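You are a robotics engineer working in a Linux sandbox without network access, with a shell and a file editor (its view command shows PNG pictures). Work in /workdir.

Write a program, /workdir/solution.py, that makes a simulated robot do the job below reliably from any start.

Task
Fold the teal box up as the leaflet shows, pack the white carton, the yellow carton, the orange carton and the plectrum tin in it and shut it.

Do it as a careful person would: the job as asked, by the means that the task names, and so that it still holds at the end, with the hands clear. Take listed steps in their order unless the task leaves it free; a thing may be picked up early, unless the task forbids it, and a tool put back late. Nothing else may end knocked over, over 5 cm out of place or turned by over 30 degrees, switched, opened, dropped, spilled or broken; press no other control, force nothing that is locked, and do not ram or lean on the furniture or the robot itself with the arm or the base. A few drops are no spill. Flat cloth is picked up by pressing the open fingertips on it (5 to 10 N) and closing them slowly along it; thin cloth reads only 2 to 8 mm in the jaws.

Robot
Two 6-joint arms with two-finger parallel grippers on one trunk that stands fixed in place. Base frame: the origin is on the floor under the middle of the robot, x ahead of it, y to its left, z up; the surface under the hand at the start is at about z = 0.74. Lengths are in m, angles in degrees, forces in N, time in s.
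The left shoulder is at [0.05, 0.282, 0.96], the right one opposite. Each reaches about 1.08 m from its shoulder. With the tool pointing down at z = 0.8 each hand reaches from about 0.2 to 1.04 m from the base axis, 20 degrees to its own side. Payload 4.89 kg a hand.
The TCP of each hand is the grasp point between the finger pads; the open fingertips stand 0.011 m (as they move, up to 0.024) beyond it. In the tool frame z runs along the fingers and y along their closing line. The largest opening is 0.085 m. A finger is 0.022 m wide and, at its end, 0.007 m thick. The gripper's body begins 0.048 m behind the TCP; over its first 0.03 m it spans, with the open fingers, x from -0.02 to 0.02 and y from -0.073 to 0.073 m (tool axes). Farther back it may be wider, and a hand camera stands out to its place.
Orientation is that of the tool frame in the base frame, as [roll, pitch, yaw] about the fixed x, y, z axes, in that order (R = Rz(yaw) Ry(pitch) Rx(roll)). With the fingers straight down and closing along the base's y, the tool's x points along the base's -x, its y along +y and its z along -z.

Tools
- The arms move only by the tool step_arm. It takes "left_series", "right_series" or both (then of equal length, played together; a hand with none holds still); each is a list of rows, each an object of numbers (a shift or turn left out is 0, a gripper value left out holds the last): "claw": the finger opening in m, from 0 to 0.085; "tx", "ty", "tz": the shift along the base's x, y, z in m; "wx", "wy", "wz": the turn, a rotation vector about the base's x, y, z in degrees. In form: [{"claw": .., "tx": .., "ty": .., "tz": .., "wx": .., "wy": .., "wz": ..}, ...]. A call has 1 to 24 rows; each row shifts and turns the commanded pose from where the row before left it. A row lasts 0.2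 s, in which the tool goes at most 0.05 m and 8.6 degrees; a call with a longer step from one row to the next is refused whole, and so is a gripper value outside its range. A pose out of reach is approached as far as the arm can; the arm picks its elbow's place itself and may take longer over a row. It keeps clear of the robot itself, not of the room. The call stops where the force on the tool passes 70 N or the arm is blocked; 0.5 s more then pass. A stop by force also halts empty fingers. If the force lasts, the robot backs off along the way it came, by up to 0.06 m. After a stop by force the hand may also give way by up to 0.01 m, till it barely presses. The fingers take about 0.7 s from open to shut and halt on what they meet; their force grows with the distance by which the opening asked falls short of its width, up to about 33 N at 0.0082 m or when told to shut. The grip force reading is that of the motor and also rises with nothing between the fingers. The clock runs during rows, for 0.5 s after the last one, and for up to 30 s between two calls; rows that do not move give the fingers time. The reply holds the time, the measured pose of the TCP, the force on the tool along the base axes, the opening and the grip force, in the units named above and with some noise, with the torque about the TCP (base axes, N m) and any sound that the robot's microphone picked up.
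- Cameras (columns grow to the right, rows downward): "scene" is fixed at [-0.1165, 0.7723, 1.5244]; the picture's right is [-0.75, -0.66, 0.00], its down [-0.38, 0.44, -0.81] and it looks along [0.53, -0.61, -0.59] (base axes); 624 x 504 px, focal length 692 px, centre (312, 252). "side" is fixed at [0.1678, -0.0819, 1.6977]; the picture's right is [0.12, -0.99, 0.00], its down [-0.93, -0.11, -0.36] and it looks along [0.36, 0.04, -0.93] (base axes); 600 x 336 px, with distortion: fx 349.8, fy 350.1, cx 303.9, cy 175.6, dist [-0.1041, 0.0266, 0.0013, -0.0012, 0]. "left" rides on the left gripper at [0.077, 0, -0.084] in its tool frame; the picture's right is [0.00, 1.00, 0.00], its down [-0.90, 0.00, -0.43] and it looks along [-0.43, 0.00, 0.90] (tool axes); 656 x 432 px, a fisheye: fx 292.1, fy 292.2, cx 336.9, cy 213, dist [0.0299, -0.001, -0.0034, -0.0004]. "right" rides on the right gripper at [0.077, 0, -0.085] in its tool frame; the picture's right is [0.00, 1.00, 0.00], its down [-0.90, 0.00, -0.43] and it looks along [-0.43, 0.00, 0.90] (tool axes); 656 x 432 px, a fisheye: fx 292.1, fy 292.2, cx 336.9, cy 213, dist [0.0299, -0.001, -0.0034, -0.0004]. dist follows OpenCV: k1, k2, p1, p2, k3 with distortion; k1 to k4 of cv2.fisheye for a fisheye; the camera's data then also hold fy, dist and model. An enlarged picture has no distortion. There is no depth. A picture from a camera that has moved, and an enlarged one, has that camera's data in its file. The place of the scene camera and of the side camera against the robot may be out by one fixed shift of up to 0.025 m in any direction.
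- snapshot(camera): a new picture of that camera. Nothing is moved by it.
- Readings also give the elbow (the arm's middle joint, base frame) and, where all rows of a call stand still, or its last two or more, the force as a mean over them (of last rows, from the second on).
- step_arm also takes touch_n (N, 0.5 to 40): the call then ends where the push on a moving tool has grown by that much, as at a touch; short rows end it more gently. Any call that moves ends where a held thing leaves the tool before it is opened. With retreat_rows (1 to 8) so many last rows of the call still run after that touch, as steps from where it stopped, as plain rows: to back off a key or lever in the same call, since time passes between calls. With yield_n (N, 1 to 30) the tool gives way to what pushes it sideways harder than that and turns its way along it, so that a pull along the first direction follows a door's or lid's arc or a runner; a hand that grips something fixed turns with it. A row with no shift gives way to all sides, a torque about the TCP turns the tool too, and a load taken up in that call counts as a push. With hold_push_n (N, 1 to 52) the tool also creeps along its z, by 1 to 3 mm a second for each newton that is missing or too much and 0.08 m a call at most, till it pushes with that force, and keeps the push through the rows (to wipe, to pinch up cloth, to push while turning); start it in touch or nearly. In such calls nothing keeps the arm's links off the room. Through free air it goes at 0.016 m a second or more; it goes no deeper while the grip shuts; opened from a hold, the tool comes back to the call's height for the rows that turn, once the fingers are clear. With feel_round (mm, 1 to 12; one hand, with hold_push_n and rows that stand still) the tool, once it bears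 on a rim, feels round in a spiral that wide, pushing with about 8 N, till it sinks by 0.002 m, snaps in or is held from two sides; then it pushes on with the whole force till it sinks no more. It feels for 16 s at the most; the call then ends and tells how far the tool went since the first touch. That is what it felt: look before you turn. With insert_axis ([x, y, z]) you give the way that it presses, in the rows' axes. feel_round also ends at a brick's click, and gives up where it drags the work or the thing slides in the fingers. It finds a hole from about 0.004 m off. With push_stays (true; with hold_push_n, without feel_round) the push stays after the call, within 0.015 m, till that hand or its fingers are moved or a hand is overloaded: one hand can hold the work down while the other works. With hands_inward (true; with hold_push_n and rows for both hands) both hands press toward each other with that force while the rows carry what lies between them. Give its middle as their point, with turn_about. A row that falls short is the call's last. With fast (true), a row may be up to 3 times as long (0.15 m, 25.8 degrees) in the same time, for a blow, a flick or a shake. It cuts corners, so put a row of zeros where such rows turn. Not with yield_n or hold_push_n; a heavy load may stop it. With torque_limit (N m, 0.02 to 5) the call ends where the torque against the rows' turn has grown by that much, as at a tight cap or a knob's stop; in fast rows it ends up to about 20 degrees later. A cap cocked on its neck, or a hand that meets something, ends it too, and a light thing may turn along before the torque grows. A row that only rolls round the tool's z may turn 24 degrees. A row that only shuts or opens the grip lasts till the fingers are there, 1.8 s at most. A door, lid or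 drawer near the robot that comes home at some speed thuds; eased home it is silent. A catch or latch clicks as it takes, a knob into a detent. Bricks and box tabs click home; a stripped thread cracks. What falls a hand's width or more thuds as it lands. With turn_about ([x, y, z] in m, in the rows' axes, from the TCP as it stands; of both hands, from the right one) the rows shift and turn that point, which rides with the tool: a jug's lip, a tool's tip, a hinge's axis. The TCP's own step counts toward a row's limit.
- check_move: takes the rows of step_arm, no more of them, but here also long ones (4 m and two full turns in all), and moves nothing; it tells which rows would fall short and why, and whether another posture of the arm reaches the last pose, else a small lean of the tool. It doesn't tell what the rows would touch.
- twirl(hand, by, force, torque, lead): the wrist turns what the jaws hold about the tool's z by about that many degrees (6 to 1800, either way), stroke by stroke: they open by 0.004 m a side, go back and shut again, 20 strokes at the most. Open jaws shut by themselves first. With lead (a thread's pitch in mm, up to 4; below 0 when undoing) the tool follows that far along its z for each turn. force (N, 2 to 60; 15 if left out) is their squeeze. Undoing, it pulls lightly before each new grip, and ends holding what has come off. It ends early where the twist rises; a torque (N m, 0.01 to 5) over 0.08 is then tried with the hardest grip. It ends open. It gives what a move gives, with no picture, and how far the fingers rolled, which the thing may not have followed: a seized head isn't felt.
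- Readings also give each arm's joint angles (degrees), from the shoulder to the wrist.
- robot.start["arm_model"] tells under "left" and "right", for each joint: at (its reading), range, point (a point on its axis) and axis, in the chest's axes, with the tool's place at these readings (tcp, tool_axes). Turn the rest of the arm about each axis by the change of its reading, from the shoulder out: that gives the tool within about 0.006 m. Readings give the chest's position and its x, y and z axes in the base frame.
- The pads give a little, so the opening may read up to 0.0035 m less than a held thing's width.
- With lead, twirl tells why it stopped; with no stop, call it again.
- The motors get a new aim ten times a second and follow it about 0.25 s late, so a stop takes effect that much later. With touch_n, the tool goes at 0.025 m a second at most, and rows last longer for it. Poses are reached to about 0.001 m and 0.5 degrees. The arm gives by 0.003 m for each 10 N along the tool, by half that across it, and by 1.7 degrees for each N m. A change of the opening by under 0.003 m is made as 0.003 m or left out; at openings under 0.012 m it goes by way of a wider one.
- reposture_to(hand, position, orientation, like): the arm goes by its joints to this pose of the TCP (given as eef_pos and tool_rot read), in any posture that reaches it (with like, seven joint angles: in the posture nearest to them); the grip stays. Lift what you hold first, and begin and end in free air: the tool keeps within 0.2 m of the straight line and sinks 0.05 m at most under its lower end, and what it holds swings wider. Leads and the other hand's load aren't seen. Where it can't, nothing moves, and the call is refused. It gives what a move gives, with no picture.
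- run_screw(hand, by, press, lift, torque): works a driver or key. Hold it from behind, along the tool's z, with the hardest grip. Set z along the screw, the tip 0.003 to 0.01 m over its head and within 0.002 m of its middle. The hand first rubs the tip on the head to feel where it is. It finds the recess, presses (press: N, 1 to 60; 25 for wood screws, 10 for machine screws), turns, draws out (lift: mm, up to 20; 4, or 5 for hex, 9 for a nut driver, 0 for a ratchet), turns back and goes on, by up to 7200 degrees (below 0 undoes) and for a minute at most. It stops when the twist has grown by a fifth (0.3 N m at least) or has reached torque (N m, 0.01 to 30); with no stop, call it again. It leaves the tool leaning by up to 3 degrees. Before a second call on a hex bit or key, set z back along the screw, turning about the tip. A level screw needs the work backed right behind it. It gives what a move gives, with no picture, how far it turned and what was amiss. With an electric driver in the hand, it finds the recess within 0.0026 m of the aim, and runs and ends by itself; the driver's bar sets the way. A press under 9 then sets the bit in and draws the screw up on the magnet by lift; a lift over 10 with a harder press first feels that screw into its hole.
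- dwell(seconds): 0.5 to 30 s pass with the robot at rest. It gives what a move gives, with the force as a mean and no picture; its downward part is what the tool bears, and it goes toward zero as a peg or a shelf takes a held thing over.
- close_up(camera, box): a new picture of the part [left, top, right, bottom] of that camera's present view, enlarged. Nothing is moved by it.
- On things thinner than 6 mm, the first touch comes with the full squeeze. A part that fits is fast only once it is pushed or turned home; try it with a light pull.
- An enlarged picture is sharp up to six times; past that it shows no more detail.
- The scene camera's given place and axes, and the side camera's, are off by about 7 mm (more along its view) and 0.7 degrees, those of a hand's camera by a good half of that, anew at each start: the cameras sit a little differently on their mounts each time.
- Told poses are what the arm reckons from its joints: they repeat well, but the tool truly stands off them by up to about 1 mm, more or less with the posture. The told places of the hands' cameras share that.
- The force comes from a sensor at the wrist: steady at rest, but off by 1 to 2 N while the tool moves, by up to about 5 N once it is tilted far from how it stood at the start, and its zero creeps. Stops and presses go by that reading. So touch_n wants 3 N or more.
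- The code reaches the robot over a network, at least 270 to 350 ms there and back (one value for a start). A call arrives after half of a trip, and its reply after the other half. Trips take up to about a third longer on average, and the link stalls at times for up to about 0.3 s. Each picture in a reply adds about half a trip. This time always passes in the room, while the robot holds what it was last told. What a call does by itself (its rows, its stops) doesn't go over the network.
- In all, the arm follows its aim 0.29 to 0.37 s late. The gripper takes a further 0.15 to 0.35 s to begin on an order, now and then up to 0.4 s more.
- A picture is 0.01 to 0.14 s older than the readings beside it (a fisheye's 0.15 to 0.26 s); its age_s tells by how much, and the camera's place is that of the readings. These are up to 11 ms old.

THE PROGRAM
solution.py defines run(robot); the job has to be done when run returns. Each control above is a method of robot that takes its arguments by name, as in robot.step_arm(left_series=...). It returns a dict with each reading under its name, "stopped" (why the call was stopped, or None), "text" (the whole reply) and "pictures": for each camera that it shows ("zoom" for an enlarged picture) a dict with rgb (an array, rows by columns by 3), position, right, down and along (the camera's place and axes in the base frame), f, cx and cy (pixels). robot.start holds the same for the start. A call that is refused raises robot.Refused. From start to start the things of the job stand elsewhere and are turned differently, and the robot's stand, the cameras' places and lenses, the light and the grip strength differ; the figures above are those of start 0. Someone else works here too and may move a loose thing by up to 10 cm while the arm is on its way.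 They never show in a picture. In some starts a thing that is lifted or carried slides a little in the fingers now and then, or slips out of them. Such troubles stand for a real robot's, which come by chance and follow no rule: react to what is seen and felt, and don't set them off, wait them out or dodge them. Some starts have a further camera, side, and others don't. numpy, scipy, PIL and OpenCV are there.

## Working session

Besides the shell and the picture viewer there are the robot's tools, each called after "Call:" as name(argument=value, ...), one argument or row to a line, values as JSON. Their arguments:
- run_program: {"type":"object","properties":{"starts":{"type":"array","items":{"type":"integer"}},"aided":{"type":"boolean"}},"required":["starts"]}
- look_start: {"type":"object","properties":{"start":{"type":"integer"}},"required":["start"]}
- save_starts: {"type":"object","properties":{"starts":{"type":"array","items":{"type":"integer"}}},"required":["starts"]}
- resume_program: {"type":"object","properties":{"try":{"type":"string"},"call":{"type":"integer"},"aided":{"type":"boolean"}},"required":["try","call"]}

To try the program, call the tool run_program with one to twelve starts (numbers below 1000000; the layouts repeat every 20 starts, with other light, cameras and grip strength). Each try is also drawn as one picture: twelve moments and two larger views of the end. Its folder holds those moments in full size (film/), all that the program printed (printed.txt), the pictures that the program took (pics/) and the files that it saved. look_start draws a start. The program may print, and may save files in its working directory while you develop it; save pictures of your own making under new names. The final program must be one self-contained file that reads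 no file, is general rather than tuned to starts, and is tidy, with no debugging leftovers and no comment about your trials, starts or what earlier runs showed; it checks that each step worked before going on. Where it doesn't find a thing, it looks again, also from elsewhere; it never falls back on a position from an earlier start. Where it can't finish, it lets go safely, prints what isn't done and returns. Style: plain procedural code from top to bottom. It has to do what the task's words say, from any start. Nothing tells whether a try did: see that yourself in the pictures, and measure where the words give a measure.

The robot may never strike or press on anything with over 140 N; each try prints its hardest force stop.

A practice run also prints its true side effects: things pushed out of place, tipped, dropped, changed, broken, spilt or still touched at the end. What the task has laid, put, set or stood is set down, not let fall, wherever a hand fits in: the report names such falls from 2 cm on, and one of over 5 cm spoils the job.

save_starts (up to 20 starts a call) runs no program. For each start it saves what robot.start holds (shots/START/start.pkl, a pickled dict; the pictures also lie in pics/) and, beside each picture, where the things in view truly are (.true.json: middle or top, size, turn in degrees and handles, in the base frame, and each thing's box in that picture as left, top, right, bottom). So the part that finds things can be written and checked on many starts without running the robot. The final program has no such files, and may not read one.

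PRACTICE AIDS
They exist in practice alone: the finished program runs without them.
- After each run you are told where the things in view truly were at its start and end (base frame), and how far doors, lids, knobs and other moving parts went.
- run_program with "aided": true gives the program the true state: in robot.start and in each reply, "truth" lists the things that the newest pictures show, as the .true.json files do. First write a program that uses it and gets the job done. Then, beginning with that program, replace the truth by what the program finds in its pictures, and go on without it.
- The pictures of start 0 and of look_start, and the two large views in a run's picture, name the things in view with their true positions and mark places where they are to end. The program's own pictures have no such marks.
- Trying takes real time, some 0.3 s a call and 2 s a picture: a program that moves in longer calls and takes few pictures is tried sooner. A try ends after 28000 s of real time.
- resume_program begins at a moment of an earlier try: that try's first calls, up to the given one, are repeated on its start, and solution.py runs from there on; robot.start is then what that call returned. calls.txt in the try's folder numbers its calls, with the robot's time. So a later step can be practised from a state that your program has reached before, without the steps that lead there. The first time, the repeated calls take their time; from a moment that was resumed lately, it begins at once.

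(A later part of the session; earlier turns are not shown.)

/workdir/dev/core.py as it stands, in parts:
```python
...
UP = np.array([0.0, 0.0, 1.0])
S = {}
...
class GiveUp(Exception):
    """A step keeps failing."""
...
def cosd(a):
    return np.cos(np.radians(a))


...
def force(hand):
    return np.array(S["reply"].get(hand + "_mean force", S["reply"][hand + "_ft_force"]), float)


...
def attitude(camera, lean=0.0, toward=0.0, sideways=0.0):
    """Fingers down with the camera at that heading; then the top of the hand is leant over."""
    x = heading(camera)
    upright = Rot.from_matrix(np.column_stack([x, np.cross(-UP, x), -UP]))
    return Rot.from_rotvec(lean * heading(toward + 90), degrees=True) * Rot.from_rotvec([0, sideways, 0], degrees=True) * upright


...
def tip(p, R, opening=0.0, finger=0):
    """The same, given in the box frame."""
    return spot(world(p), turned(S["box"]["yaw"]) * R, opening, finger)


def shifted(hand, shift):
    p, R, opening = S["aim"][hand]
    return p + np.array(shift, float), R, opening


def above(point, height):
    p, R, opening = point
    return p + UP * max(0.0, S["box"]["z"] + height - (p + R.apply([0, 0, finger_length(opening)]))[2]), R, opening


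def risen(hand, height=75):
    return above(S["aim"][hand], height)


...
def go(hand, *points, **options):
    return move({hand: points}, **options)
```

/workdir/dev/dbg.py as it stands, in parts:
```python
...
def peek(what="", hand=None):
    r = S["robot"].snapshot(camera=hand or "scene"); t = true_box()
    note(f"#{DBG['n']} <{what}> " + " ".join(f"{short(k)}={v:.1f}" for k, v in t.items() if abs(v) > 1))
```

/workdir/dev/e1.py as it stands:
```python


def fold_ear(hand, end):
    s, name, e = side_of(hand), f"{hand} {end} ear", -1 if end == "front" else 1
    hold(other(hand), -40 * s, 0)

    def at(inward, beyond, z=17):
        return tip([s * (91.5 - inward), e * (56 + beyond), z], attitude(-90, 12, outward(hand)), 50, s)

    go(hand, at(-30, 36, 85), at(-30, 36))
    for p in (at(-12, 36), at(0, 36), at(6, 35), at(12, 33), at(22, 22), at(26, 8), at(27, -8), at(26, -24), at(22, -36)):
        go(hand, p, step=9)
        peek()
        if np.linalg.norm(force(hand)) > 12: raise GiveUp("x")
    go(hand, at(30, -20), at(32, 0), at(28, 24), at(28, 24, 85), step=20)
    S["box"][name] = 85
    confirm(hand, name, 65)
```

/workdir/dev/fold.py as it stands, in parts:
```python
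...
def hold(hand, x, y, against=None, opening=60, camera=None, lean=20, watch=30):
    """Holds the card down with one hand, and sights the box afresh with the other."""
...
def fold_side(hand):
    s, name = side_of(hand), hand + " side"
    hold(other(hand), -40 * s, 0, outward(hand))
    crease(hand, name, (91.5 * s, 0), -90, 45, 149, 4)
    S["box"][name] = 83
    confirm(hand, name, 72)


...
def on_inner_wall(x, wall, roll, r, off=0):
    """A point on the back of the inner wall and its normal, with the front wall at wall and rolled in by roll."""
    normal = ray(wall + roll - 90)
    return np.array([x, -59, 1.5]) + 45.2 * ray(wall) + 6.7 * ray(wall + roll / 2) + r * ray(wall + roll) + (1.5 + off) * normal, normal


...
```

```bash
cd /workdir && cut -c1-175 runs/044_start20/log.txt | grep -v "stand_aside\|retire\|press_on\|prise\|fold_ear\|bend" | sed -n 6,75p
```

```text
== 8 raise the front wall
#110 t=243.8 settle<hold r [97.   0.5 28. ] err [-0.3  0.5 -0. ] F [ 0.4 -0.2  0.7] o 36.0 
#111 t=245.2 settle<hold r [97.1  0.5 28. ] err [-0.2  0.5  0.1] F [ 0.  -0.2  1.3] o 2.9 
#112 t=246.7 settle<hold r [97.3  0.8 28.2] err [0.1 0.8 0.3] F [ 0.3 -0.1  0.2] o 2.9 
#113 t=248.3 settle<hold r [97.1  0.8 28.3] err [-0.1  0.8  0.3] F [ 0.4  0.2 -0.2] o 36.0 
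#115 BOX settle<hold [519.6  -6.1 -90.3] moved [-0.4 -6.1 -0.3] err [ 0.6 -0.1 -0.3] ledge=22(19) inner=22(26) LS=81 LFE=74 RS=82 RFE=87
#119 BOX hold<raise_front [519.6  -6.3 -90.3] moved [-0.  -0.2  0. ] err [ 0.6 -0.3 -0.3] ledge=22 inner=22 LS=81 LFE=74 RS=82 RFE=87
#120 t=264.0 raise_front<insist r [  14.5 -111.7   21.7] err [-0.5  0.  -0.4] F [0.7 0.9 0.7] o 69.8 | hold [ 2.3  0.9 30.6] 
#121 t=265.6 raise_front<insist r [  14.9 -114.2   21.2] err [-0.1 -2.4 -0.9] F [ 1.4 -3.4  1. ] o 2.9 | hold [ 1.9  2.2 29.6] 
#122 t=270.2 raise_front<insist r [ 14.6 -65.2  65.9] err [-0.4 -1.5 -1.2] F [ 1.1 -3.8 -0.5] o 2.9 | hold [ 1.7  1.6 30.1] 
#123 t=273.1 raise_front<insist r [ 14.6 -97.5 103.4] err [-0.4 -0.4 -0.1] F [ 0.3  1.  -0.4] o 70.9 | hold [ 1.8  1.6 29.8] 
#125 BOX confirm<raise_front [519.2  -6.  -90.5] moved [-0.4  0.3 -0.2] err [ 0.2 -0.  -0.5] front=37 ledge=19 inner=25 LS=77 LFE=86 RS=82 RFE=87
== 9 roll the front wall
#127 BOX hold<roll_front [519.2  -6.1 -90.5] moved [-0.  -0.1  0. ] err [ 0.2 -0.1 -0.5] front=37 ledge=19 inner=25 LS=77 LFE=86 RS=82 RFE=87
#128 t=282.0 roll_front<insist r [  30.3 -124.5   47.6] err [-0.7 -0.6 -1.2] F [0.5 0.3 0.5] o 0.0 | hold [ 2.1  1.2 30.2] 
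#129 t=285.4 roll_front<insist r [ 31.  -43.2  65.6] err [ 0.1 -0.9 -0.6] F [ 0.  -2.2  1.9] o 0.0 | hold [ 1.7  1.5 30.1] 
#130 t=288.3 roll_front<insist r [ 30.1 -26.   56.6] err [-0.7 -6.6 18.7] F [  4.9 -30.9  52.9] o 0.0 | hold [ 0.9  8.5 27.3] 
#132 t=292.4 roll_front<insist l [-31.8 -46.3  36. ] err [ 0.2 -0.3  0.2] F [-0.2 -0.4  0.3] o 56.2 
#133 t=294.3 roll_front<insist l [-32.  -41.5  28. ] err [0.1 0.4 2.3] F [-0.2 -0.9  6.7] o 41.0 
#134 t=295.9 roll_front<insist r [ 90.3  -7.8 102.2] err [-0.5  1.1  4.3] F [0.4 0.2 0.3] o 0.0 
#135 t=298.1 roll_front<insist l [-31.7 -45.5  21.8] err [0.4 1.5 4.5] F [ 1.5  1.7 11.5] o 28.8 
#136 t=299.7 roll_front<insist l [-32.2 -49.2  17.7] err [-0.2  0.8  3. ] F [1.6 1.8 6. ] o 24.5 
#137 t=302.9 roll_front<insist l [-31.7 -52.9  13. ] err [0.4 0.1 0.6] F [0.4 0.4 2.9] o 24.1 
#138 t=304.6 roll_front<insist l [-32.  -55.9  11.4] err [0.  0.2 0.7] F [1.  0.6 2.1] o 13.7 
#139 t=307.0 roll_front<insist l [-32.4 -56.3  10.9] err [-0.4 -0.2  0.2] F [0.2 0.  0.3] o 9.4 
#140 t=309.6 roll_front<insist l [-32.6 -56.   12.2] err [-0.4  0.   0.6] F [-0.1  0.6  0.2] o 31.0 
== 10 lock the front wall
#143 BOX lock_front<insist [541.1  37.4 -94.7] moved [21.9 43.5 -4.2] err [-0.9  0.4  0.3] front=52 ledge=50(29) inner=50(70) LS=82 LFE=86 RS=82 RFE=87
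#144 t=318.3 lock_front<insist l [-44.  -55.1  65.6] err [ 1.  -0.3  0.6] F [ 0.5 -0.3  0. ] o 0.0 
#145 t=320.9 lock_front<insist l [-44.1 -53.5  48.3] err [ 1.   1.3 10.3] F [-2.6 -3.2 23.7] o 0.0 
#146 t=322.8 lock_front<insist l [ 45.6 -54.9  65. ] err [ 0.7  0.2 -0. ] F [ 0.  -0.2 -0.1] o 0.0 
#147 t=325.4 lock_front<insist l [ 45.3 -54.6  46.3] err [0.4 0.5 8.3] F [-2.1 -2.3 18.8] o 0.0 
#149 BOX lock_front<insist [536.   23.6 -91.7] moved [ -5.1 -13.8   3. ] err [-0.  -0.4  0.3] front=41 ledge=50(29) inner=50(70) LS=82 LFE=86 RS=82 RFE=87
== 11 fold the left back ear
#151 t=336.5 settle<hold r [96.   1.5 32.7] err [-0.5  1.3  4.7] F [0.4 0.3 0. ] o 36.0 
#152 t=337.9 settle<hold r [96.1  1.6 32.2] err [-0.3  1.4  4.3] F [-0.   0.3  0. ] o 2.9 
#153 t=339.9 settle<hold r [95.8  1.1 32.3] err [-0.7  1.   4.4] F [ 0.1  1.1 -0.2] o 2.9 
#154 t=341.5 settle<hold r [95.9  1.3 32.5] err [-0.6  1.2  4.5] F [-0.3  0.9  0.3] o 36.0 
#156 BOX settle<hold [499.7  -4.3 -90.6] moved [-0.3 -4.3 -0.6] err [-0.3 -0.3 -0.6] front=41 ledge=50(29) inner=50(70) LS=82 LFE=86 RS=82 RFE=87
== 12 fold the right back ear
== 13 fold the right wing
#186 BOX hold<fold_wing [496.7  -1.3 -89.1] moved [-0.1  0.1  0.1] err [-0.3 -0.3 -0.1] front=34 ledge=48 inner=48 LS=82 LFE=84 LBE=83 RS=81 RFE=77 RBE=86
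#196 BOX confirm<fold_wing [496.7  -1.3 -88.9] moved [ 0.  -0.   0.2] err [-0.3 -0.3  0.1] front=34 ledge=48 inner=48 LS=82 LFE=84 LBE=83 RS=81 RFE=77 RBE=86 RW=92
== 14 fold the flap
#198 BOX hold<fold_flap [496.7  -1.4 -88.8] moved [-0. -0.  0.] err [-0.3 -0.4  0.2] front=34 ledge=48 inner=48 LS=82 LFE=84 LBE=83 RS=81 RFE=77 RBE=86 RW=92
#208 BOX confirm<fold_flap [494.7   1.8 -90.2] moved [-2.   3.1 -1.3] err [-0.3  0.8 -0.2] front=34 ledge=48 inner=48 flap=51 LS=82 LFE=84 LBE=83 RS=81 RFE=77 RBE=86 RW=92
== 15 fold the left wing
#213 BOX hold<fold_wing [495.3   1.2 -90.1] moved [ 0.5 -0.5  0.1] err [ 0.3  0.2 -0.1] front=34 ledge=48 inner=48 flap=51 LS=82 LFE=84 LBE=83 RS=81 RFE=77 RBE=86 RW=92
#223 BOX confirm<fold_wing [495.8   1.2 -90.3] moved [ 0.5 -0.1 -0.2] err [ 0.8  0.2 -0.3] front=34 ledge=48 inner=48 flap=51 LS=82 LFE=84 LBE=83 LW=92 RS=81 RFE=77 RBE=86 RW=
== 16 raise the back wall
#228 BOX hold<raise_back [494.2   0.6 -90. ] moved [-1.7 -0.5  0.3] err [-0.8 -0.4  0. ] front=41 ledge=48(28) inner=48(68) flap=51 LS=82 LFE=84 LBE=83 LW=92 RS=81 RFE=77 RBE=
#229 t=517.3 raise_back<insist r [ 85.3 162.3  16.4] err [-0.7  0.4  0.8] F [-1.  -1.3  0.6] o 36.0 | hold [-2.5 -1.  31.4] 
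#230 t=519.3 raise_back<insist r [ 86.3 162.2  15.8] err [0.2 0.3 0.4] F [ 1.8 -0.5  0.3] o 3.2 | hold [-2.7 -1.  30.8] 
#232 t=527.6 raise_back<insist r [ 87.2  50.6 105. ] err [1.  2.  0.1] F [ 5.6  7.2 -4.8] o 2.9 | hold [-2.1 -3.7 31.1] 
#233 t=530.6 raise_back<insist r [ 86.2 111.8  91.7] err [0.1 0.3 0.5] F [3.6 1.3 0.6] o 3.2 | hold [-2.7 -1.2 30.4] 
#234 t=532.0 raise_back<insist r [ 85.5 112.1  92.4] err [-0.6  0.6  1.1] F [1.2 1.2 0. ] o 36.0 | hold [-2.7 -1.1 30.5] 
#235 t=533.4 raise_back<insist r [ 86.2  63.7 129.2] err [0.2 0.3 0.3] F [1.  1.8 0. ] o 36.0 | hold [-2.8 -0.6 30.1] 
#237 BOX confirm<raise_back [493.4   0.7 -90.4] moved [-0.7  0.1 -0.4] err [-1.6 -0.3 -0.4] front=41 ledge=48(28) inner=48(68) back=40 flap=51 LS=80 LFE=84 LBE=87 LW=92 RS=81 
== 17 pack the white carton
#240 BOX pack<insist [494.1   1.2 -89.8] moved [0.7 0.5 0.6] err [-0.9  0.2  0.2] front=41 ledge=48(28) inner=48(68) back=40 flap=51 LS=80 LFE=84 LBE=87 LW=90 RS=81 RFE=77 RBE
#241 t=549.8 pick_up<pack l [-248.8 -114.8   55.3] err [-0.7 -0.6  0.3] F [ 0.2 -0.3 -0.8] o 48.2 
#242 THING sight_thing white carton local [-248.2 -113.7   20. ] yaw 0 moved 0.5 err [ 1.5 -1.  -0.2] 0 tilt 0
#243 t=552.1 pick_up<pack l [-248.6 -113.9   55.4] err [-0.5 -0.2  0.4] F [-0.1  0.  -0.8] o 48.2 
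#244 t=555.1 pick_up<pack l [-248.7 -114.5    8. ] err [-0.6 -0.8  0. ] F [-0.2 -0.4 -0.8] o 48.2 
#245 t=557.4 pick_up<pack l [-248.6 -114.3    8.1] err [-0.5 -0.6 -0.1] F [ 0.1 -0.5 -0.5] o 31.7 
#246 t=559.0 pick_up<pack l [-248.5 -114.2   38.1] err [-0.4 -0.5 -0.1] F [-0.1 -0.5 -1.5] o 31.7 
#247 t=562.5 put_down<pack l [-55.4   1.6  66.9] err [-0.4 -1.4 -0.3] F [-0.4 -0.5 -1.3] o 31.7 
#248 THING sight_held white carton local [-54.9   3.1  78.9] yaw -180 score 1.11 off [ 1.5 -0.5 12. ] err [ 2.  -0.9 -0.2] 0 tilt 0
#249 t=564.4 put_down<pack l [-55.5   0.6  66.7] err [-0.1 -0.9 -0.5] F [-0.3 -0.9 -1.8] o 31.7 
#250 t=568.2 put_down<pack l [-55.8   0.6  13. ] err [0. 0. 0.] F [-0.  -0.1 -0.9] o 31.7 STOP stopped in row 15 (left hand): the force on the tool changed by as much as was a
```

View /workdir/runs/044_start20/film.png

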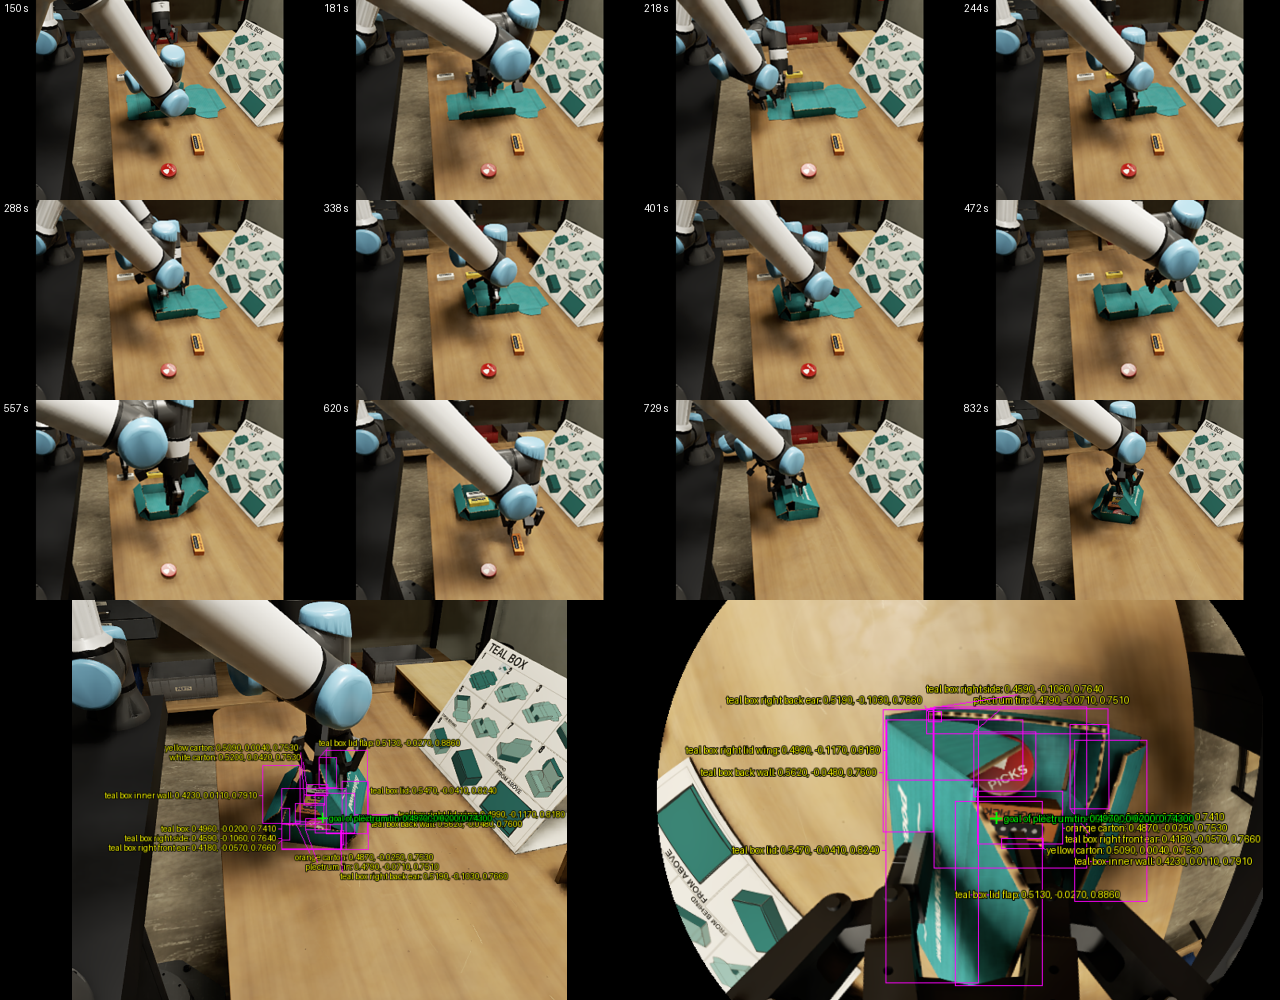

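```bash
cd /workdir && for r in 024 025 026 027 028 029; do grep -l "pinned" runs/${r}_start14/log.txt; done; grep -A32 "<up>" runs/027_start14/log.txt | cut -c1-200 | head -60; sed -n 1,40p dev/old/e1.py; sed -n 1,12p dev/old/e2.py
```

```text
runs/028_start14/log.txt
def run(robot):
    begin(robot, [545, 79.3, 740], -90.3)
    move({"left": [tip([-20, 10, 120], attitude(180, 15, 180))], "right": [tip([150, 30, 120], attitude(-90, 9, 0), 36)]})
    go("left", tip([0, 0, 15], attitude(180, 15, 180)), *paced(5, [tip([0, 0, 4], attitude(180, 15, 180))]))
    go("left", S["aim"]["left"], shifted("left", [32, 0, 0]), step=8, hold_push_n=10, insert_axis=[0, 0, -1])
    S["aim"]["left"] = shifted("left", [0, 0, -3]); S["holding"].add("left")
    true_pose()
    hold("left", -35, 0, 0)
    fold_side("right")
    go("left", rise("left", 75), tip([-150, 0, 80], attitude(-90, 9, 180), 36))
    hold("right", 35, 0, 180)
    true_pose()
    fold_side("left")
    fold_ear("left", -1)
    go("right", rise("right", 75), tip([130, -80, 80], attitude(-90, 0, 0), 60))
    hold("left", -35, 0)
    true_pose()
    fold_ear("right", -1)
    hold("left", -42, -88, -90, -90, 22)
    start_roll("right")
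    hold("left", -48, 20, -90)
    true_pose()
    raise_front("right")
    roll_front("right")
def run(robot):
    begin(robot)
    S["peekat"] = [0, 110, 20]; S["peekhalf"] = 0.2
    at = panel_frame("right", (35, 212), 90, 0, 10, 36)
    bend("right", at, at(43.5, 22), 36.5, 126, 0)
    go("left", rise("left", 75), tip([-150, 173, 80], attitude(-90, 9, 180), 36))
    hold("right", 45, 160, 180)
    true_pose()
    fold_wing("left")
    hold("right", 45, 0)
    true_pose()
    fold_ear("left", 1)
```

```bash
cd /workdir && grep -B3 -A40 "<up>" runs/028_start14/log.txt | cut -c1-210 | head -60; echo; head -24 runs/029_start14/log.txt | cut -c1-210; sed -n '/^def run/,$p' runs/029_start14/solution.py | head -24
```

```text
t=164.1 r tip [  30.7 -123.7   49.4] err [-0.3 -0.   0.5] F [-0.3 -0.1  1. ] o 0.0 | hold [ 0.3  2.2 31.1] 
t=167.6 r tip [ 30.7 -42.8  67.4] err [-0.2 -0.4  1.2] F [ 0.3 -4.4  3.4] o 0.0 | hold [-6.5  9.4 29.1] 
  <up> ([0.582, 0.083, 0.741], -83.0, 0) IW=18.7 LS=78.7 WT=60.4 RFE=84.0 FW=69.2 LFE=84.2 LBE=-0.6 RS=78.3
t=171.9 r tip [ 29.9 -17.9  42.4] err [-1.   1.5  4.6] F [-2.1  0.5  7.8] o 0.0 | hold [-6.3  7.2 29. ] 
  <pinned> ([0.582, 0.083, 0.741], -83.0, 0) IW=24.4 LS=91.0 WT=90.7 RFE=91.6 FW=84.7 LFE=92.1 LBE=-0.6 RS=90.8 RBE=-0.6
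t=174.1 l tip [-44.2  13.3  74.1] err [ 0.   0.  -0.4] F [-0.5 -0.3 -0.3] o 0.0 
t=176.2 l tip [-32.2 -45.9  35.7] err [-0.2  0.1 -0.1] F [-0.9  0.5  0.4] o 55.9 
t=178.3 l tip [-31.5 -41.   26.6] err [0.5 0.9 1. ] F [0.9 1.1 3.9] o 40.4 
  <straddled> ([0.582, 0.083, 0.741], -82.0, 0) LFE=89.4 IW=36.4 WT=89.3 FW=85.9 RFE=89.4 LS=90.9 RS=90.7 RBE=-0.6 LBE=-0.6
t=180.6 r tip [91.1 -9.8 98. ] err [0.  0.7 0.2] F [-0.2  0.9  0.4] o 0.0 
t=183.0 l tip [-32.4 -46.2  19. ] err [0. 0. 0.] F [0.7 1.9 4.2] o 29.5 STOP stopped in row 6 (left hand): the held thing left the tool; the commanded pose is now the measured one 
  <x> ([0.579, 0.083, 0.742], -83.0, 0) LFE=89.5 WT=97.4 IW=48.4 FW=88.3 LS=90.3 RS=90.3 RFE=89.5 LBE=-0.6 RBE=-0.6
grip 2.6
t=185.4 l tip [-32.1 -48.7  16.6] err [-0.   1.2  2.1] F [-0.9  1.5  5.6] o 23.2 
  <x> ([0.58, 0.083, 0.741], -83.0, 0) LFE=89.5 WT=97.8 IW=60.2 FW=88.7 LS=90.3 RS=90.3 RFE=89.5 LBE=-0.6 RBE=-0.6
grip 2.7
t=188.6 l tip [-31.9 -50.2  16.5] err [0.1 2.4 4.2] F [-2.2  3.4 11.1] o 21.6 
  <x> ([0.578, 0.082, 0.741], -84.0, 0) LFE=89.5 WT=92.0 IW=67.9 FW=89.1 LS=89.4 RS=89.4 RFE=89.5 LBE=-0.6 RBE=-0.6
grip 19.5
t=191.8 l tip [-31.5 -53.3  16.7] err [0.3 2.3 5.8] F [-0.7  4.1 12.7] o 17.3 
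  <x> ([0.576, 0.082, 0.741], -84.0, 0) LFE=89.5 WT=78.8 IW=88.9 FW=88.8 LS=88.5 RS=88.5 RFE=89.5 RBE=-0.6 LBE=-0.6
grip 24.9
t=194.3 l tip [-32.4 -54.8  15.3] err [-0.6  1.3  4.6] F [-1.2  0.9 13.2] o 9.2 
  <shut> ([0.575, 0.078, 0.742], -88.0, 0) LFE=89.6 WT=72.7 IW=107.6 FW=89.9 LS=88.4 RS=88.4 RFE=89.6 RBE=-0.6 LBE=-0.6
t=198.1 l tip [-32.7 -54.8  16.3] err [-0.7  1.3  4.7] F [-0.   0.2  0.7] o 30.4 
  <open> ([0.574, 0.078, 0.742], -88.0, 0) LFE=89.6 WT=76.7 IW=102.1 FW=89.5 LS=88.5 RS=88.5 RFE=89.6 RBE=-0.6 LBE=-0.6

2.91 times; it has an f, cx and cy of its own
t=200.6 l tip [-92.4 -55.6  91. ] err [-0.2 -0.6 -0.5] F [-0.6  0.2  0.1] o 30.4 
t=202.4 r tip [211.1 -12.   98.2] err [0.1 0.8 0.4] F [-0.2  0.3  0.3] o 0.0 
  <pose> ([0.574, 0.078, 0.742], -88.0, 0) LFE=89.6 LS=88.5 WT=76.7 IW=102.1 FW=89.5 RS=88.5 LBE=-0.6 RBE=-0.6 RFE=89.6
t=205.2 l tip [-49.4 -54.   51.1] err [ 0.7  0.1 -0.9] F [-0.1  0.   0.5] o 0.0 
t=207.2 l tip [-50.  -53.9  49.2] err [0.1 0.1 3.2] F [-1.  -1.   8.8] o 0.0 heard: click, click
.6
right_joint angles: [11.1, 20.8, 0.0, 111.2, 134.3, 78.2, 10.2]
right_elbow: [0.2069, -0.3839, 1.357]
left joints allow a turn about the tool's z of: [100.0, -240.0]
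chest position: [-0.0002, -0.0001, 0.96]
chest axes: [[1.0, 0.0, 0.0002], [0.0, 1.0, 0.0], [-0.0002, 0.0, 1.0]]
heard: click, click
  <pressed> ([0.574, 0.078, 0.741], -88.0, 0) LFE=89.6 WT=81.2 IW=97.8 FW=89.5 LS=88.7 RFE=89.6 LBE=-0.6 RS=88.7 RBE=-0.6
t=209.8 l tip [-49.7 -53.1  48.8] err [0.3 0.8 5.8] F [-1.7 -0.9 14.8] o 0.0 
ht_gripper_force: 28.6
right_joint angles: [11.1, 20.9, 0.0, 111.2, 134.3, 78.2, 10.2]
right_elbow: [0.2069, -0.3839, 1.357]
left joints allow a turn about the tool's z of: [100.0, -240.0]
chest position: [-0.0003, -0.0001, 0.96]
chest axes: [[1.0, 0.0, 0.0003], [0.0, 1.0, 0.0], [-0.0003, 0.0, 1.0]]
  <pressed> ([0.574, 0.078, 0.741], -88.0, 0) LFE=90.7 WT=81.2 IW=97.8 FW=90.5 LS=88.8 RFE=90.7 LBE=-0.6 RS=88.8 RBE=-0.6
t=212.3 l tip [-49.7 -52.9  48.4] err [0.4 1.  8.4] F [-3.4 -0.8 21.5] o 0.0 
ht_gripper_force: 28.4
def run(robot):
    begin(robot)
    note(robot.start["text"])
    go("left", rise("left", 80), shifted("left", [0, 60, 80]))
    go("right", shifted("right", [0, -120, 0]))
    true_pose()
    att = attitude(180, 0, 0)
    for x in (-50, 50):
        go("left", tip([x, -54, 70], att), tip([x, -54, 52], att))
        for z in (46, 43, 40, 37):
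            go("left", tip([x, -54, z], att), step=2, still=2)
            note(S["reply"]["text"][-300:])
            peek("pressed")
        go("left", tip([x, -54, 70], att))
        peek("free")
RESUME = [198.1, [574.0, 82.0, 740.0], -88.92711858091246, {'left': [[517.1431498296996, 119.21823564388885, 774.1235111443033], [0.6944629940906477, 0.7075903214312554, -0.09142778765405468, 0.093156033085093], 30], 'right': [[565.193726356482, -14.311510751153897, 861.3421702837444], [0.009311230973210127, -0.9944783061206848, -0.10452388185311987, 0.0009786498108213249], 0.0]}, []]
```

```bash
cd /workdir && cat > dev/e1.py <<'EOF'


def roll_front():
    def push(wall, roll, lean=0, r=28, off=0):
        (p, normal), R = on_inner_wall(32, wall, roll, r, off), attitude(-90, lean, -90, 12)
        across = R.apply([1, 0, 0])
        return tip(p + 5 * normal + 6 * across * np.clip(6 * across @ normal, -1, 1) + R.apply([0, 0, 5]), R)
    hold("left", -48, 55, -90)
    first = push(40, 40, 12, 22, off=12)
    go("right", above(first, 125), above(first, 90), first)
    for p in (push(45, 48, 12, 22), push(60, 55, 8, 22), push(75, 58, 4, 24), push(90, 60, 0, 26), push(90, 75), push(90, 83), push(90, 90), push(90, 98), push(90, 105), push(90, 118)):
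        go("right", p, step=6); peek("", "left"); peek()
        if np.linalg.norm(force("right")) > 20: break
    S["robot"].close_up(camera="scene", box=[230, 170, 400, 310])
    raise GiveUp("x")
EOF
python3 dev/mk.py aided from=044_start20:8 exp=e1
```

```text
044_start20 call 125 t 275.5 ['125 275.8 s snapshot']
```

Call:
resume_program(
  try="044_start20",
  call=125,
  aided=true,
)

```text
start 20: the program ran to its end; ended at 310 s after 28 calls; force stops 0; side effects: none; picture: runs/045_start20/film.png
truly, at the start (base frame, m): teal box middle [0.498, 0.055, 0.742], turned -99.0 degrees; white carton middle [0.418, 0.225, 0.75], turned 33.0 degrees; teal box inside top [0.5, 0.055, 0.743], turned -99.0 degrees; yellow carton middle [0.521, 0.242, 0.75], turned -2.0 degrees; orange carton middle [0.574, -0.253, 0.75], turned 80.0 degrees; plectrum tin middle [0.453, -0.338, 0.748], turned 120.0 degrees; teal box left lid wing middle [0.673, 0.132, 0.742], turned to 0.0 degrees (shut 90.0, open 0.0); teal box left back ear middle [0.596, 0.155, 0.742], turned to 0.0 degrees (shut 90.0, open 0.0); teal box left side middle [0.516, 0.168, 0.742], turned to -0.0 degrees (shut 90.0, open 0.0); teal box right back ear middle [0.56, -0.07, 0.742], turned to 0.0 degrees (shut 90.0, open 0.0); teal box right lid wing middle [0.641, -0.072, 0.742], turned to 0.0 degrees (shut 90.0, open 0.0); teal box lid middle [0.654, 0.03, 0.742], turned to 0.0 degrees (shut 90.0, open 0.0); teal box back wall middle [0.579, 0.043, 0.742], turned to 0.0 degrees (shut 90.0, open 0.0); teal box left front ear middle [0.433, 0.181, 0.742], turned to -0.0 degrees (shut 90.0, open 0.0); teal box lid flap middle [0.726, 0.019, 0.741], turned to 0.0 degrees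 (shut 90.0, open 0.0); teal box right side middle [0.48, -0.057, 0.742], turned to -0.0 degrees (shut 90.0, open 0.0)
truly, at the end (base frame, m): teal box middle [0.519, -0.006, 0.742], turned -90.0 degrees; white carton middle [0.378, 0.25, 0.75], turned 0.0 degrees; teal box inside top [0.521, -0.006, 0.743], turned -90.0 degrees; yellow carton middle [0.521, 0.242, 0.75], turned -2.0 degrees; orange carton middle [0.574, -0.253, 0.75], turned 80.0 degrees; plectrum tin middle [0.453, -0.338, 0.748], turned 120.0 degrees; teal box right side middle [0.519, -0.1, 0.764], turned to 81.3 degrees (shut 90.0, open 0.0); teal box left side middle [0.52, 0.09, 0.764], turned to 79.9 degrees (shut 90.0, open 0.0); teal box right back ear middle [0.6, -0.101, 0.764], turned to -0.5 degrees (shut 90.0, open 0.0); teal box right front ear middle [0.462, -0.072, 0.768], turned to 86.9 degrees (shut 90.0, open 0.0); teal box left front ear middle [0.462, 0.062, 0.769], turned to 86.4 degrees (shut 90.0, open 0.0); teal box left back ear middle [0.601, 0.09, 0.764], turned to -0.5 degrees (shut 90.0, open 0.0); teal box inner wall middle [0.433, -0.005, 0.805], turned to 26.0 degrees (shut 90.0, open 0.0); teal box right lid wing middle [0.68, -0.109, 0.742], turned to 0.0 degrees (shut 90.0, open 0.0); teal box left lid wing middle [0.681, 0.097, 0.742], turned to 0.0 degrees (shut 90.0, open 0.0); teal box wall top middle [0.431, -0.005, 0.78], turned to 19.7 degrees (shut 90.0, open 0.0)
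truly, parts that move: teal box left lid wing turns from 90 (shut) to 0 (open) degrees: 0 at the start, 0 to 0 on the way, 0 at the end; teal box left back ear turns from 90 (shut) to 0 (open) degrees: 0 at the start, -0.5 to 0 on the way, -0.5 at the end; teal box left side turns from 90 (shut) to 0 (open) degrees: -0 at the start, -0 to 82 on the way, 79.9 at the end; teal box right back ear turns from 90 (shut) to 0 (open) degrees: 0 at the start, -0.6 to 0 on the way, -0.5 at the end; teal box right lid wing turns from 90 (shut) to 0 (open) degrees: 0 at the start, 0 to 0 on the way, 0 at the end; teal box lid turns from 90 (shut) to 0 (open) degrees: 0 at the start, 0 to 0.1 on the way, 0.1 at the end; teal box back wall turns from 90 (shut) to 0 (open) degrees: 0 at the start, 0 to 0 on the way, -0 at the end; teal box left front ear turns from 90 (shut) to 0 (open) degrees: -0 at the start, -0.5 to 152 on the way, 86.4 at the end
The job is not done: x
```

```bash
cd /workdir && cut -c1-175 runs/045_start20/log.txt | awk '!/<>/ || (++k%2==0)'; ls runs/045_start20/pics | tail -8
```

```text
== 9 roll the front wall
#126 t=277.4 retire<hold r [148.6  31.4 159.6] err [-1.1 -0.  -0.4] F [-0.2 -0.7  1.2] o 59.8 | hold [ 1.7  1.7 29.9] 
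#127 BOX hold<roll_front [519.2  -6.2 -90.5] moved [ 0.  -0.2  0. ] err [ 0.2 -0.2 -0.5] front=37 ledge=19 inner=25 LS=77 LFE=86 RS=82 RFE=87
#128 t=281.9 roll_front<insist r [  30.5 -124.7   47.8] err [-0.5 -0.8 -1. ] F [ 0.5 -0.1  0.7] o 0.0 | hold [ 2.  1. 30.] 
#129 t=283.8 roll_front<insist r [  30.  -104.3   55.2] err [-1.  -0.7 -0.8] F [ 0.1 -1.2  1.1] o 0.0 | hold [ 1.8  1.8 29.7] 
#131 <> x=519.0 y=-6.0 yaw=-90.0 inner=25.1 ledge=20.3 LS=77.1 front=46.9 RFE=86.9 LFE=86.3
#132 t=286.6 roll_front<insist r [ 30.  -84.2  63.6] err [-0.7 -0.5 -0.8] F [ 0.2 -1.1  0.6] o 0.0 | hold [ 1.7  1.8 29.7] 
#134 <> x=519.0 y=-6.0 yaw=-90.0 inner=26.0 ledge=21.6 LS=77.1 RFE=86.9 front=65.1 LFE=86.3
#135 t=289.6 roll_front<insist r [ 29.5 -63.4  66.9] err [-1.4 -0.3 -1.5] F [ 1.  -1.7  1.3] o 0.0 | hold [ 1.6  1.5 30. ] 
#137 <> x=519.0 y=-6.0 yaw=-90.0 inner=29.2 ledge=25.2 LS=77.1 RFE=87.4 front=79.3 RS=81.6 LFE=86.6
#138 t=292.5 roll_front<insist r [ 29.2 -43.1  65.4] err [-1.6 -0.8 -0.8] F [-0.6 -2.2  2.4] o 0.0 | hold [ 1.7  1.3 30.1] 
#140 <> x=519.0 y=-6.0 yaw=-90.0 inner=37.0 ledge=26.3 RFE=98.7 LS=77.7 front=91.5 RS=81.4 LFE=95.8
#141 t=294.9 roll_front<insist r [ 29.7 -37.7  62.3] err [-1.2 -2.2  1.6] F [-0.3 -8.   7.8] o 0.0 | hold [ 1.3  3.7 29.8] 
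#143 <> x=519.0 y=-6.0 yaw=-90.0 inner=42.7 ledge=29.3 RFE=99.0 LS=78.5 front=91.6 RS=81.3 LFE=96.3
#144 t=297.2 roll_front<insist r [ 29.7 -33.4  57.6] err [-1.1 -1.5  0.9] F [ 0.1 -6.   8.7] o 0.0 | hold [ 0.7  4.9 29.9] 
#146 <> x=519.0 y=-6.0 yaw=-90.0 inner=44.8 ledge=36.6 RFE=95.0 LS=79.9 front=91.0 RS=81.3 LFE=96.3
#147 t=299.7 roll_front<insist r [ 29.5 -29.5  57.6] err [-1.3 -3.3  4.5] F [ -0.4 -12.3  16.3] o 0.0 | hold [ 1.2  5.3 29.4] 
#149 <> x=520.0 y=-6.0 yaw=-90.0 inner=44.6 ledge=36.9 RFE=95.1 LS=79.9 front=91.1 RS=81.3 LFE=96.3
PRINT The job is not done: x
#151 t=304.7 stand_aside<stand_back r [268.3 -17.7 188.5] err [-1.7  0.1 -1.5] F [ 0.1 -0.2  0. ] o 36.0 | hold [ 1.9  1.9 29.7] 
#153 t=309.4 stand_aside<stand_back l [-270.2  -23.2  190. ] err [-0.4 -1.  -0. ] F [ 0.6 -0.1 -0.6] o 36.0 
180_scene.json
180_scene.png
182_left.json
182_left.png
183_scene.json
183_scene.png
184_zoom.json
184_zoom.png
```

```bash
cd /workdir && cat > dev/e1.py <<'EOF'


def roll_front():
    def push(wall, roll, lean=0, r=28, off=0):
        (p, normal), R = on_inner_wall(32, wall, roll, r, off), attitude(-90, lean, -90, 12)
        across = R.apply([1, 0, 0])
        return tip(p + 5 * normal + 6 * across * np.clip(6 * across @ normal, -1, 1) + R.apply([0, 0, 5]), R)

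    def straddle(roll, lean, slack=1):
        p, R = on_inner_wall(-32, 90, roll, 36)[0], attitude(180, lean, -90, -15)
        return tip(p, R, (p[1] + 60.5 + slack) / cosd(lean), np.sign(R.apply([0, 1, 0])[1]))
    hold("left", -48, 55, -90)
    first = push(40, 40, 12, 22, off=12)
    go("right", above(first, 125), above(first, 90), first)
    for p in (push(45, 48, 12, 22), push(60, 55, 8, 22), push(72, 60, 4, 24), push(78, 70, 0, 26), push(80, 80), push(80, 90), push(81, 100), push(82, 110), push(84, 122)):
        go("right", p, step=6); peek()
        if np.linalg.norm(force("right")) > 20: raise GiveUp("x")
    first = straddle(112, 18, 12)
    go("left", risen("left"), (first[0] + 50 * UP,) + first[1:], (first[0] + 6 * UP,) + first[1:]); peek()
    go("left", straddle(115, 18, 3), straddle(125, 14), step=4, still=2); peek()
    R = attitude(-90, 0, 0, 14)
    go("right", shifted("right", [5, -5, 30]), tip([55, -55, 70], R), step=20); peek()
    for points in ([straddle(138, 8), straddle(150, 3)], [straddle(160, 0)], [straddle(170, 0)], [straddle(180, 0)]):
        go("left", *points, step=3, still=2); peek()
    go("left", S["aim"]["left"][:2] + (0,), still=4); peek()
    for z in (54, 50, 47, 44, 41, 38):
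        go("right", tip([55, -55, z], R), step=4, still=2); peek()
    go("right", tip([55, -55, 70], R))
    go("left", S["aim"]["left"][:2] + (30,), still=4); peek()
    raise GiveUp("x")
EOF
python3 dev/mk.py aided from=044_start20:8 exp=e1
```

```text
044_start20 call 125 t 275.5 ['125 275.8 s snapshot']
```

Call:
resume_program(
  try="044_start20",
  call=125,
  aided=true,
)

```text
start 20: the program ran to its end; ended at 305 s after 20 calls; force stops 0; side effects: none; picture: runs/046_start20/film.png
truly, at the start (base frame, m): teal box middle [0.498, 0.055, 0.742], turned -99.0 degrees; white carton middle [0.418, 0.225, 0.75], turned 33.0 degrees; teal box inside top [0.5, 0.055, 0.743], turned -99.0 degrees; yellow carton middle [0.521, 0.242, 0.75], turned -2.0 degrees; orange carton middle [0.574, -0.253, 0.75], turned 80.0 degrees; plectrum tin middle [0.453, -0.338, 0.748], turned 120.0 degrees; teal box left lid wing middle [0.673, 0.132, 0.742], turned to 0.0 degrees (shut 90.0, open 0.0); teal box left back ear middle [0.596, 0.155, 0.742], turned to 0.0 degrees (shut 90.0, open 0.0); teal box left side middle [0.516, 0.168, 0.742], turned to -0.0 degrees (shut 90.0, open 0.0); teal box right back ear middle [0.56, -0.07, 0.742], turned to 0.0 degrees (shut 90.0, open 0.0); teal box right lid wing middle [0.641, -0.072, 0.742], turned to 0.0 degrees (shut 90.0, open 0.0); teal box lid middle [0.654, 0.03, 0.742], turned to 0.0 degrees (shut 90.0, open 0.0); teal box back wall middle [0.579, 0.043, 0.742], turned to 0.0 degrees (shut 90.0, open 0.0); teal box left front ear middle [0.433, 0.181, 0.742], turned to -0.0 degrees (shut 90.0, open 0.0); teal box lid flap middle [0.726, 0.019, 0.741], turned to 0.0 degrees (shut 90.0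, open 0.0); teal box right side middle [0.48, -0.057, 0.742], turned to -0.0 degrees (shut 90.0, open 0.0)
truly, at the end (base frame, m): teal box middle [0.519, -0.006, 0.742], turned -90.0 degrees; white carton middle [0.378, 0.25, 0.75], turned 0.0 degrees; teal box inside top [0.521, -0.006, 0.743], turned -90.0 degrees; yellow carton middle [0.521, 0.242, 0.75], turned -2.0 degrees; orange carton middle [0.574, -0.253, 0.75], turned 80.0 degrees; plectrum tin middle [0.453, -0.338, 0.748], turned 120.0 degrees; teal box right side middle [0.519, -0.1, 0.764], turned to 81.3 degrees (shut 90.0, open 0.0); teal box left side middle [0.52, 0.09, 0.764], turned to 79.8 degrees (shut 90.0, open 0.0); teal box right back ear middle [0.6, -0.101, 0.764], turned to -0.5 degrees (shut 90.0, open 0.0); teal box left front ear middle [0.462, 0.062, 0.769], turned to 86.4 degrees (shut 90.0, open 0.0); teal box right front ear middle [0.462, -0.072, 0.768], turned to 86.9 degrees (shut 90.0, open 0.0); teal box left back ear middle [0.601, 0.09, 0.764], turned to -0.5 degrees (shut 90.0, open 0.0); teal box inner wall middle [0.433, -0.005, 0.805], turned to 26.1 degrees (shut 90.0, open 0.0); teal box right lid wing middle [0.68, -0.109, 0.742], turned to 0.0 degrees (shut 90.0, open 0.0); teal box left lid wing middle [0.681, 0.097, 0.742], turned to 0.0 degrees (shut 90.0, open 0.0); teal box wall top middle [0.431, -0.005, 0.78], turned to 19.8 degrees (shut 90.0, open 0.0)
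truly, parts that move: teal box left lid wing turns from 90 (shut) to 0 (open) degrees: 0 at the start, 0 to 0 on the way, 0 at the end; teal box left back ear turns from 90 (shut) to 0 (open) degrees: 0 at the start, -0.5 to 0 on the way, -0.5 at the end; teal box left side turns from 90 (shut) to 0 (open) degrees: -0 at the start, -0 to 79.8 on the way, 79.8 at the end; teal box right back ear turns from 90 (shut) to 0 (open) degrees: 0 at the start, -0.5 to 0 on the way, -0.5 at the end; teal box right lid wing turns from 90 (shut) to 0 (open) degrees: 0 at the start, 0 to 0 on the way, 0 at the end; teal box lid turns from 90 (shut) to 0 (open) degrees: 0 at the start, 0 to 0.1 on the way, 0.1 at the end; teal box back wall turns from 90 (shut) to 0 (open) degrees: 0 at the start, 0 to 0 on the way, -0 at the end; teal box left front ear turns from 90 (shut) to 0 (open) degrees: -0 at the start, -0 to 96.7 on the way, 86.4 at the end
The job is not done: x
```

```bash
cd /workdir && cut -c1-175 runs/046_start20/log.txt | sed 's/roll_front<insist//; s/ t=[0-9.]*//' | tail -n +7
```

```text
#131  r [ 30.3 -83.2  63.5] err [-0.6  0.5 -0.8] F [ 1.1 -1.5  2. ] o 0.0 | hold [ 1.8  1.6 30.1] 
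#132 <> x=519.0 y=-6.0 yaw=-90.0 inner=27.9 ledge=23.6 LS=77.1 RFE=86.9 front=64.7 LFE=86.3
#133  r [ 29.8 -65.9  66.6] err [-1.1 -0.1 -1.4] F [ 0.5 -1.4  1. ] o 0.0 | hold [ 1.8  1.6 29.8] 
#134 <> x=519.0 y=-6.0 yaw=-90.0 inner=28.6 ledge=24.5 LS=77.1 RFE=87.3 front=78.7 RS=81.6 LFE=86.4
#135  r [ 30.  -52.8  65.1] err [-0.9  0.3 -1.2] F [ 0.9 -2.1  1.4] o 0.0 | hold [ 1.6  1.5 30.3] 
#136 <> x=519.0 y=-6.0 yaw=-90.0 inner=30.6 ledge=26.4 RFE=90.4 LS=77.1 front=88.8 RS=81.5 LFE=92.0
#137  r [ 29.5 -46.9  62.3] err [-1.5 -1.5 -0.3] F [ 1.5 -5.5  4.4] o 0.0 | hold [ 1.7  1.6 29.9] 
#138 <> x=519.0 y=-5.0 yaw=-90.0 inner=37.7 ledge=27.1 RFE=99.6 LS=77.8 front=91.7 RS=81.4 LFE=96.0
#139  r [ 29.4 -45.2  60.2] err [-1.5 -2.6  2.3] F [  1.7 -11.6  11.2] o 0.0 | hold [ 1.2  4.1 29.7] 
#140 <> x=519.0 y=-5.0 yaw=-90.0 inner=41.4 ledge=29.6 RFE=100.0 front=91.7 LS=78.4 RS=81.3 LFE=96.4
#141  r [ 28.4 -36.2  57.1] err [-2.5 -3.3  4.8] F [  1.  -13.2  18.1] o 0.0 | hold [ 1.1  5.9 29.1] 
#142 <> x=520.0 y=-5.0 yaw=-90.0 inner=46.1 ledge=35.1 RFE=97.2 front=91.4 LS=79.7 RS=81.3 LFE=96.7
PRINT The job is not done: x
#143 stand_aside<stand_back r [269.2 -17.2 188.4] err [-0.8  0.3 -1.6] F [ 0.1 -0.2 -0.1] o 36.0 | hold [ 1.7  1.5 30.1] 
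#145 stand_aside<stand_back l [-269.9  -23.1  189.4] err [-0.1 -0.8 -0.6] F [ 0.2 -0.2 -0.7] o 36.0 
```

```bash
cd /workdir && grep "BOX\|==" runs/044_start20/log.txt | cut -c1-175 | head -12
sed -i 's/crease(hand, name, (91.5 \* s, 0), -90, 45, 149, 4)/crease(hand, name, (91.5 * s, 0), -90, 45, 162, 3)/' dev/fold.py
python3 dev/mk.py aided from=040_start20:2 stop="raise the front"
```

```text
== 5 fold the left front ear
#73 BOX hold<fold_ear [518.9   7.3 -92.8] moved [-0.3 -0.2 -0. ] err [0.9 0.3 0.2] LS=81 RS=81
#81 BOX confirm<fold_ear [519.8   7.8 -92.9] moved [ 0.9  0.5 -0.1] err [ 1.8 -0.2  0.1] LS=82 LFE=86 RS=81
== 6 fold the right front ear
#86 BOX hold<fold_ear [518.7   6.8 -92.5] moved [-1.1 -1.   0.4] err [-0.3 -1.2  0.5] LS=82 LFE=74 RS=81
#94 BOX confirm<fold_ear [518.8   6.3 -92.7] moved [ 0.1 -0.5 -0.1] err [-0.2 -1.7  0.3] LS=82 LFE=74 RS=81 RFE=87
== 7 crease the inner wall
#99 BOX hold<start_roll [518.8   6.7 -92.7] moved [ 0.   0.4 -0. ] err [-0.2 -1.3  0.3] LS=82 LFE=74 RS=81 RFE=87
#108 BOX confirm<start_roll [522.8  10.2 -90. ] moved [4.  3.5 2.7] err [-0.2 -0.8 -0. ] ledge=23(19) inner=23(26) LS=82 LFE=74 RS=81 RFE=87
== 8 raise the front wall
#115 BOX settle<hold [519.6  -6.1 -90.3] moved [-0.4 -6.1 -0.3] err [ 0.6 -0.1 -0.3] ledge=22(19) inner=22(26) LS=81 LFE=74 RS=82 RFE=87
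#119 BOX hold<raise_front [519.6  -6.3 -90.3] moved [-0.  -0.2  0. ] err [ 0.6 -0.3 -0.3] ledge=22 inner=22 LS=81 LFE=74 RS=82 RFE=87
040_start20 call 35 t 61.9 ['35 62.3 s snapshot']
```

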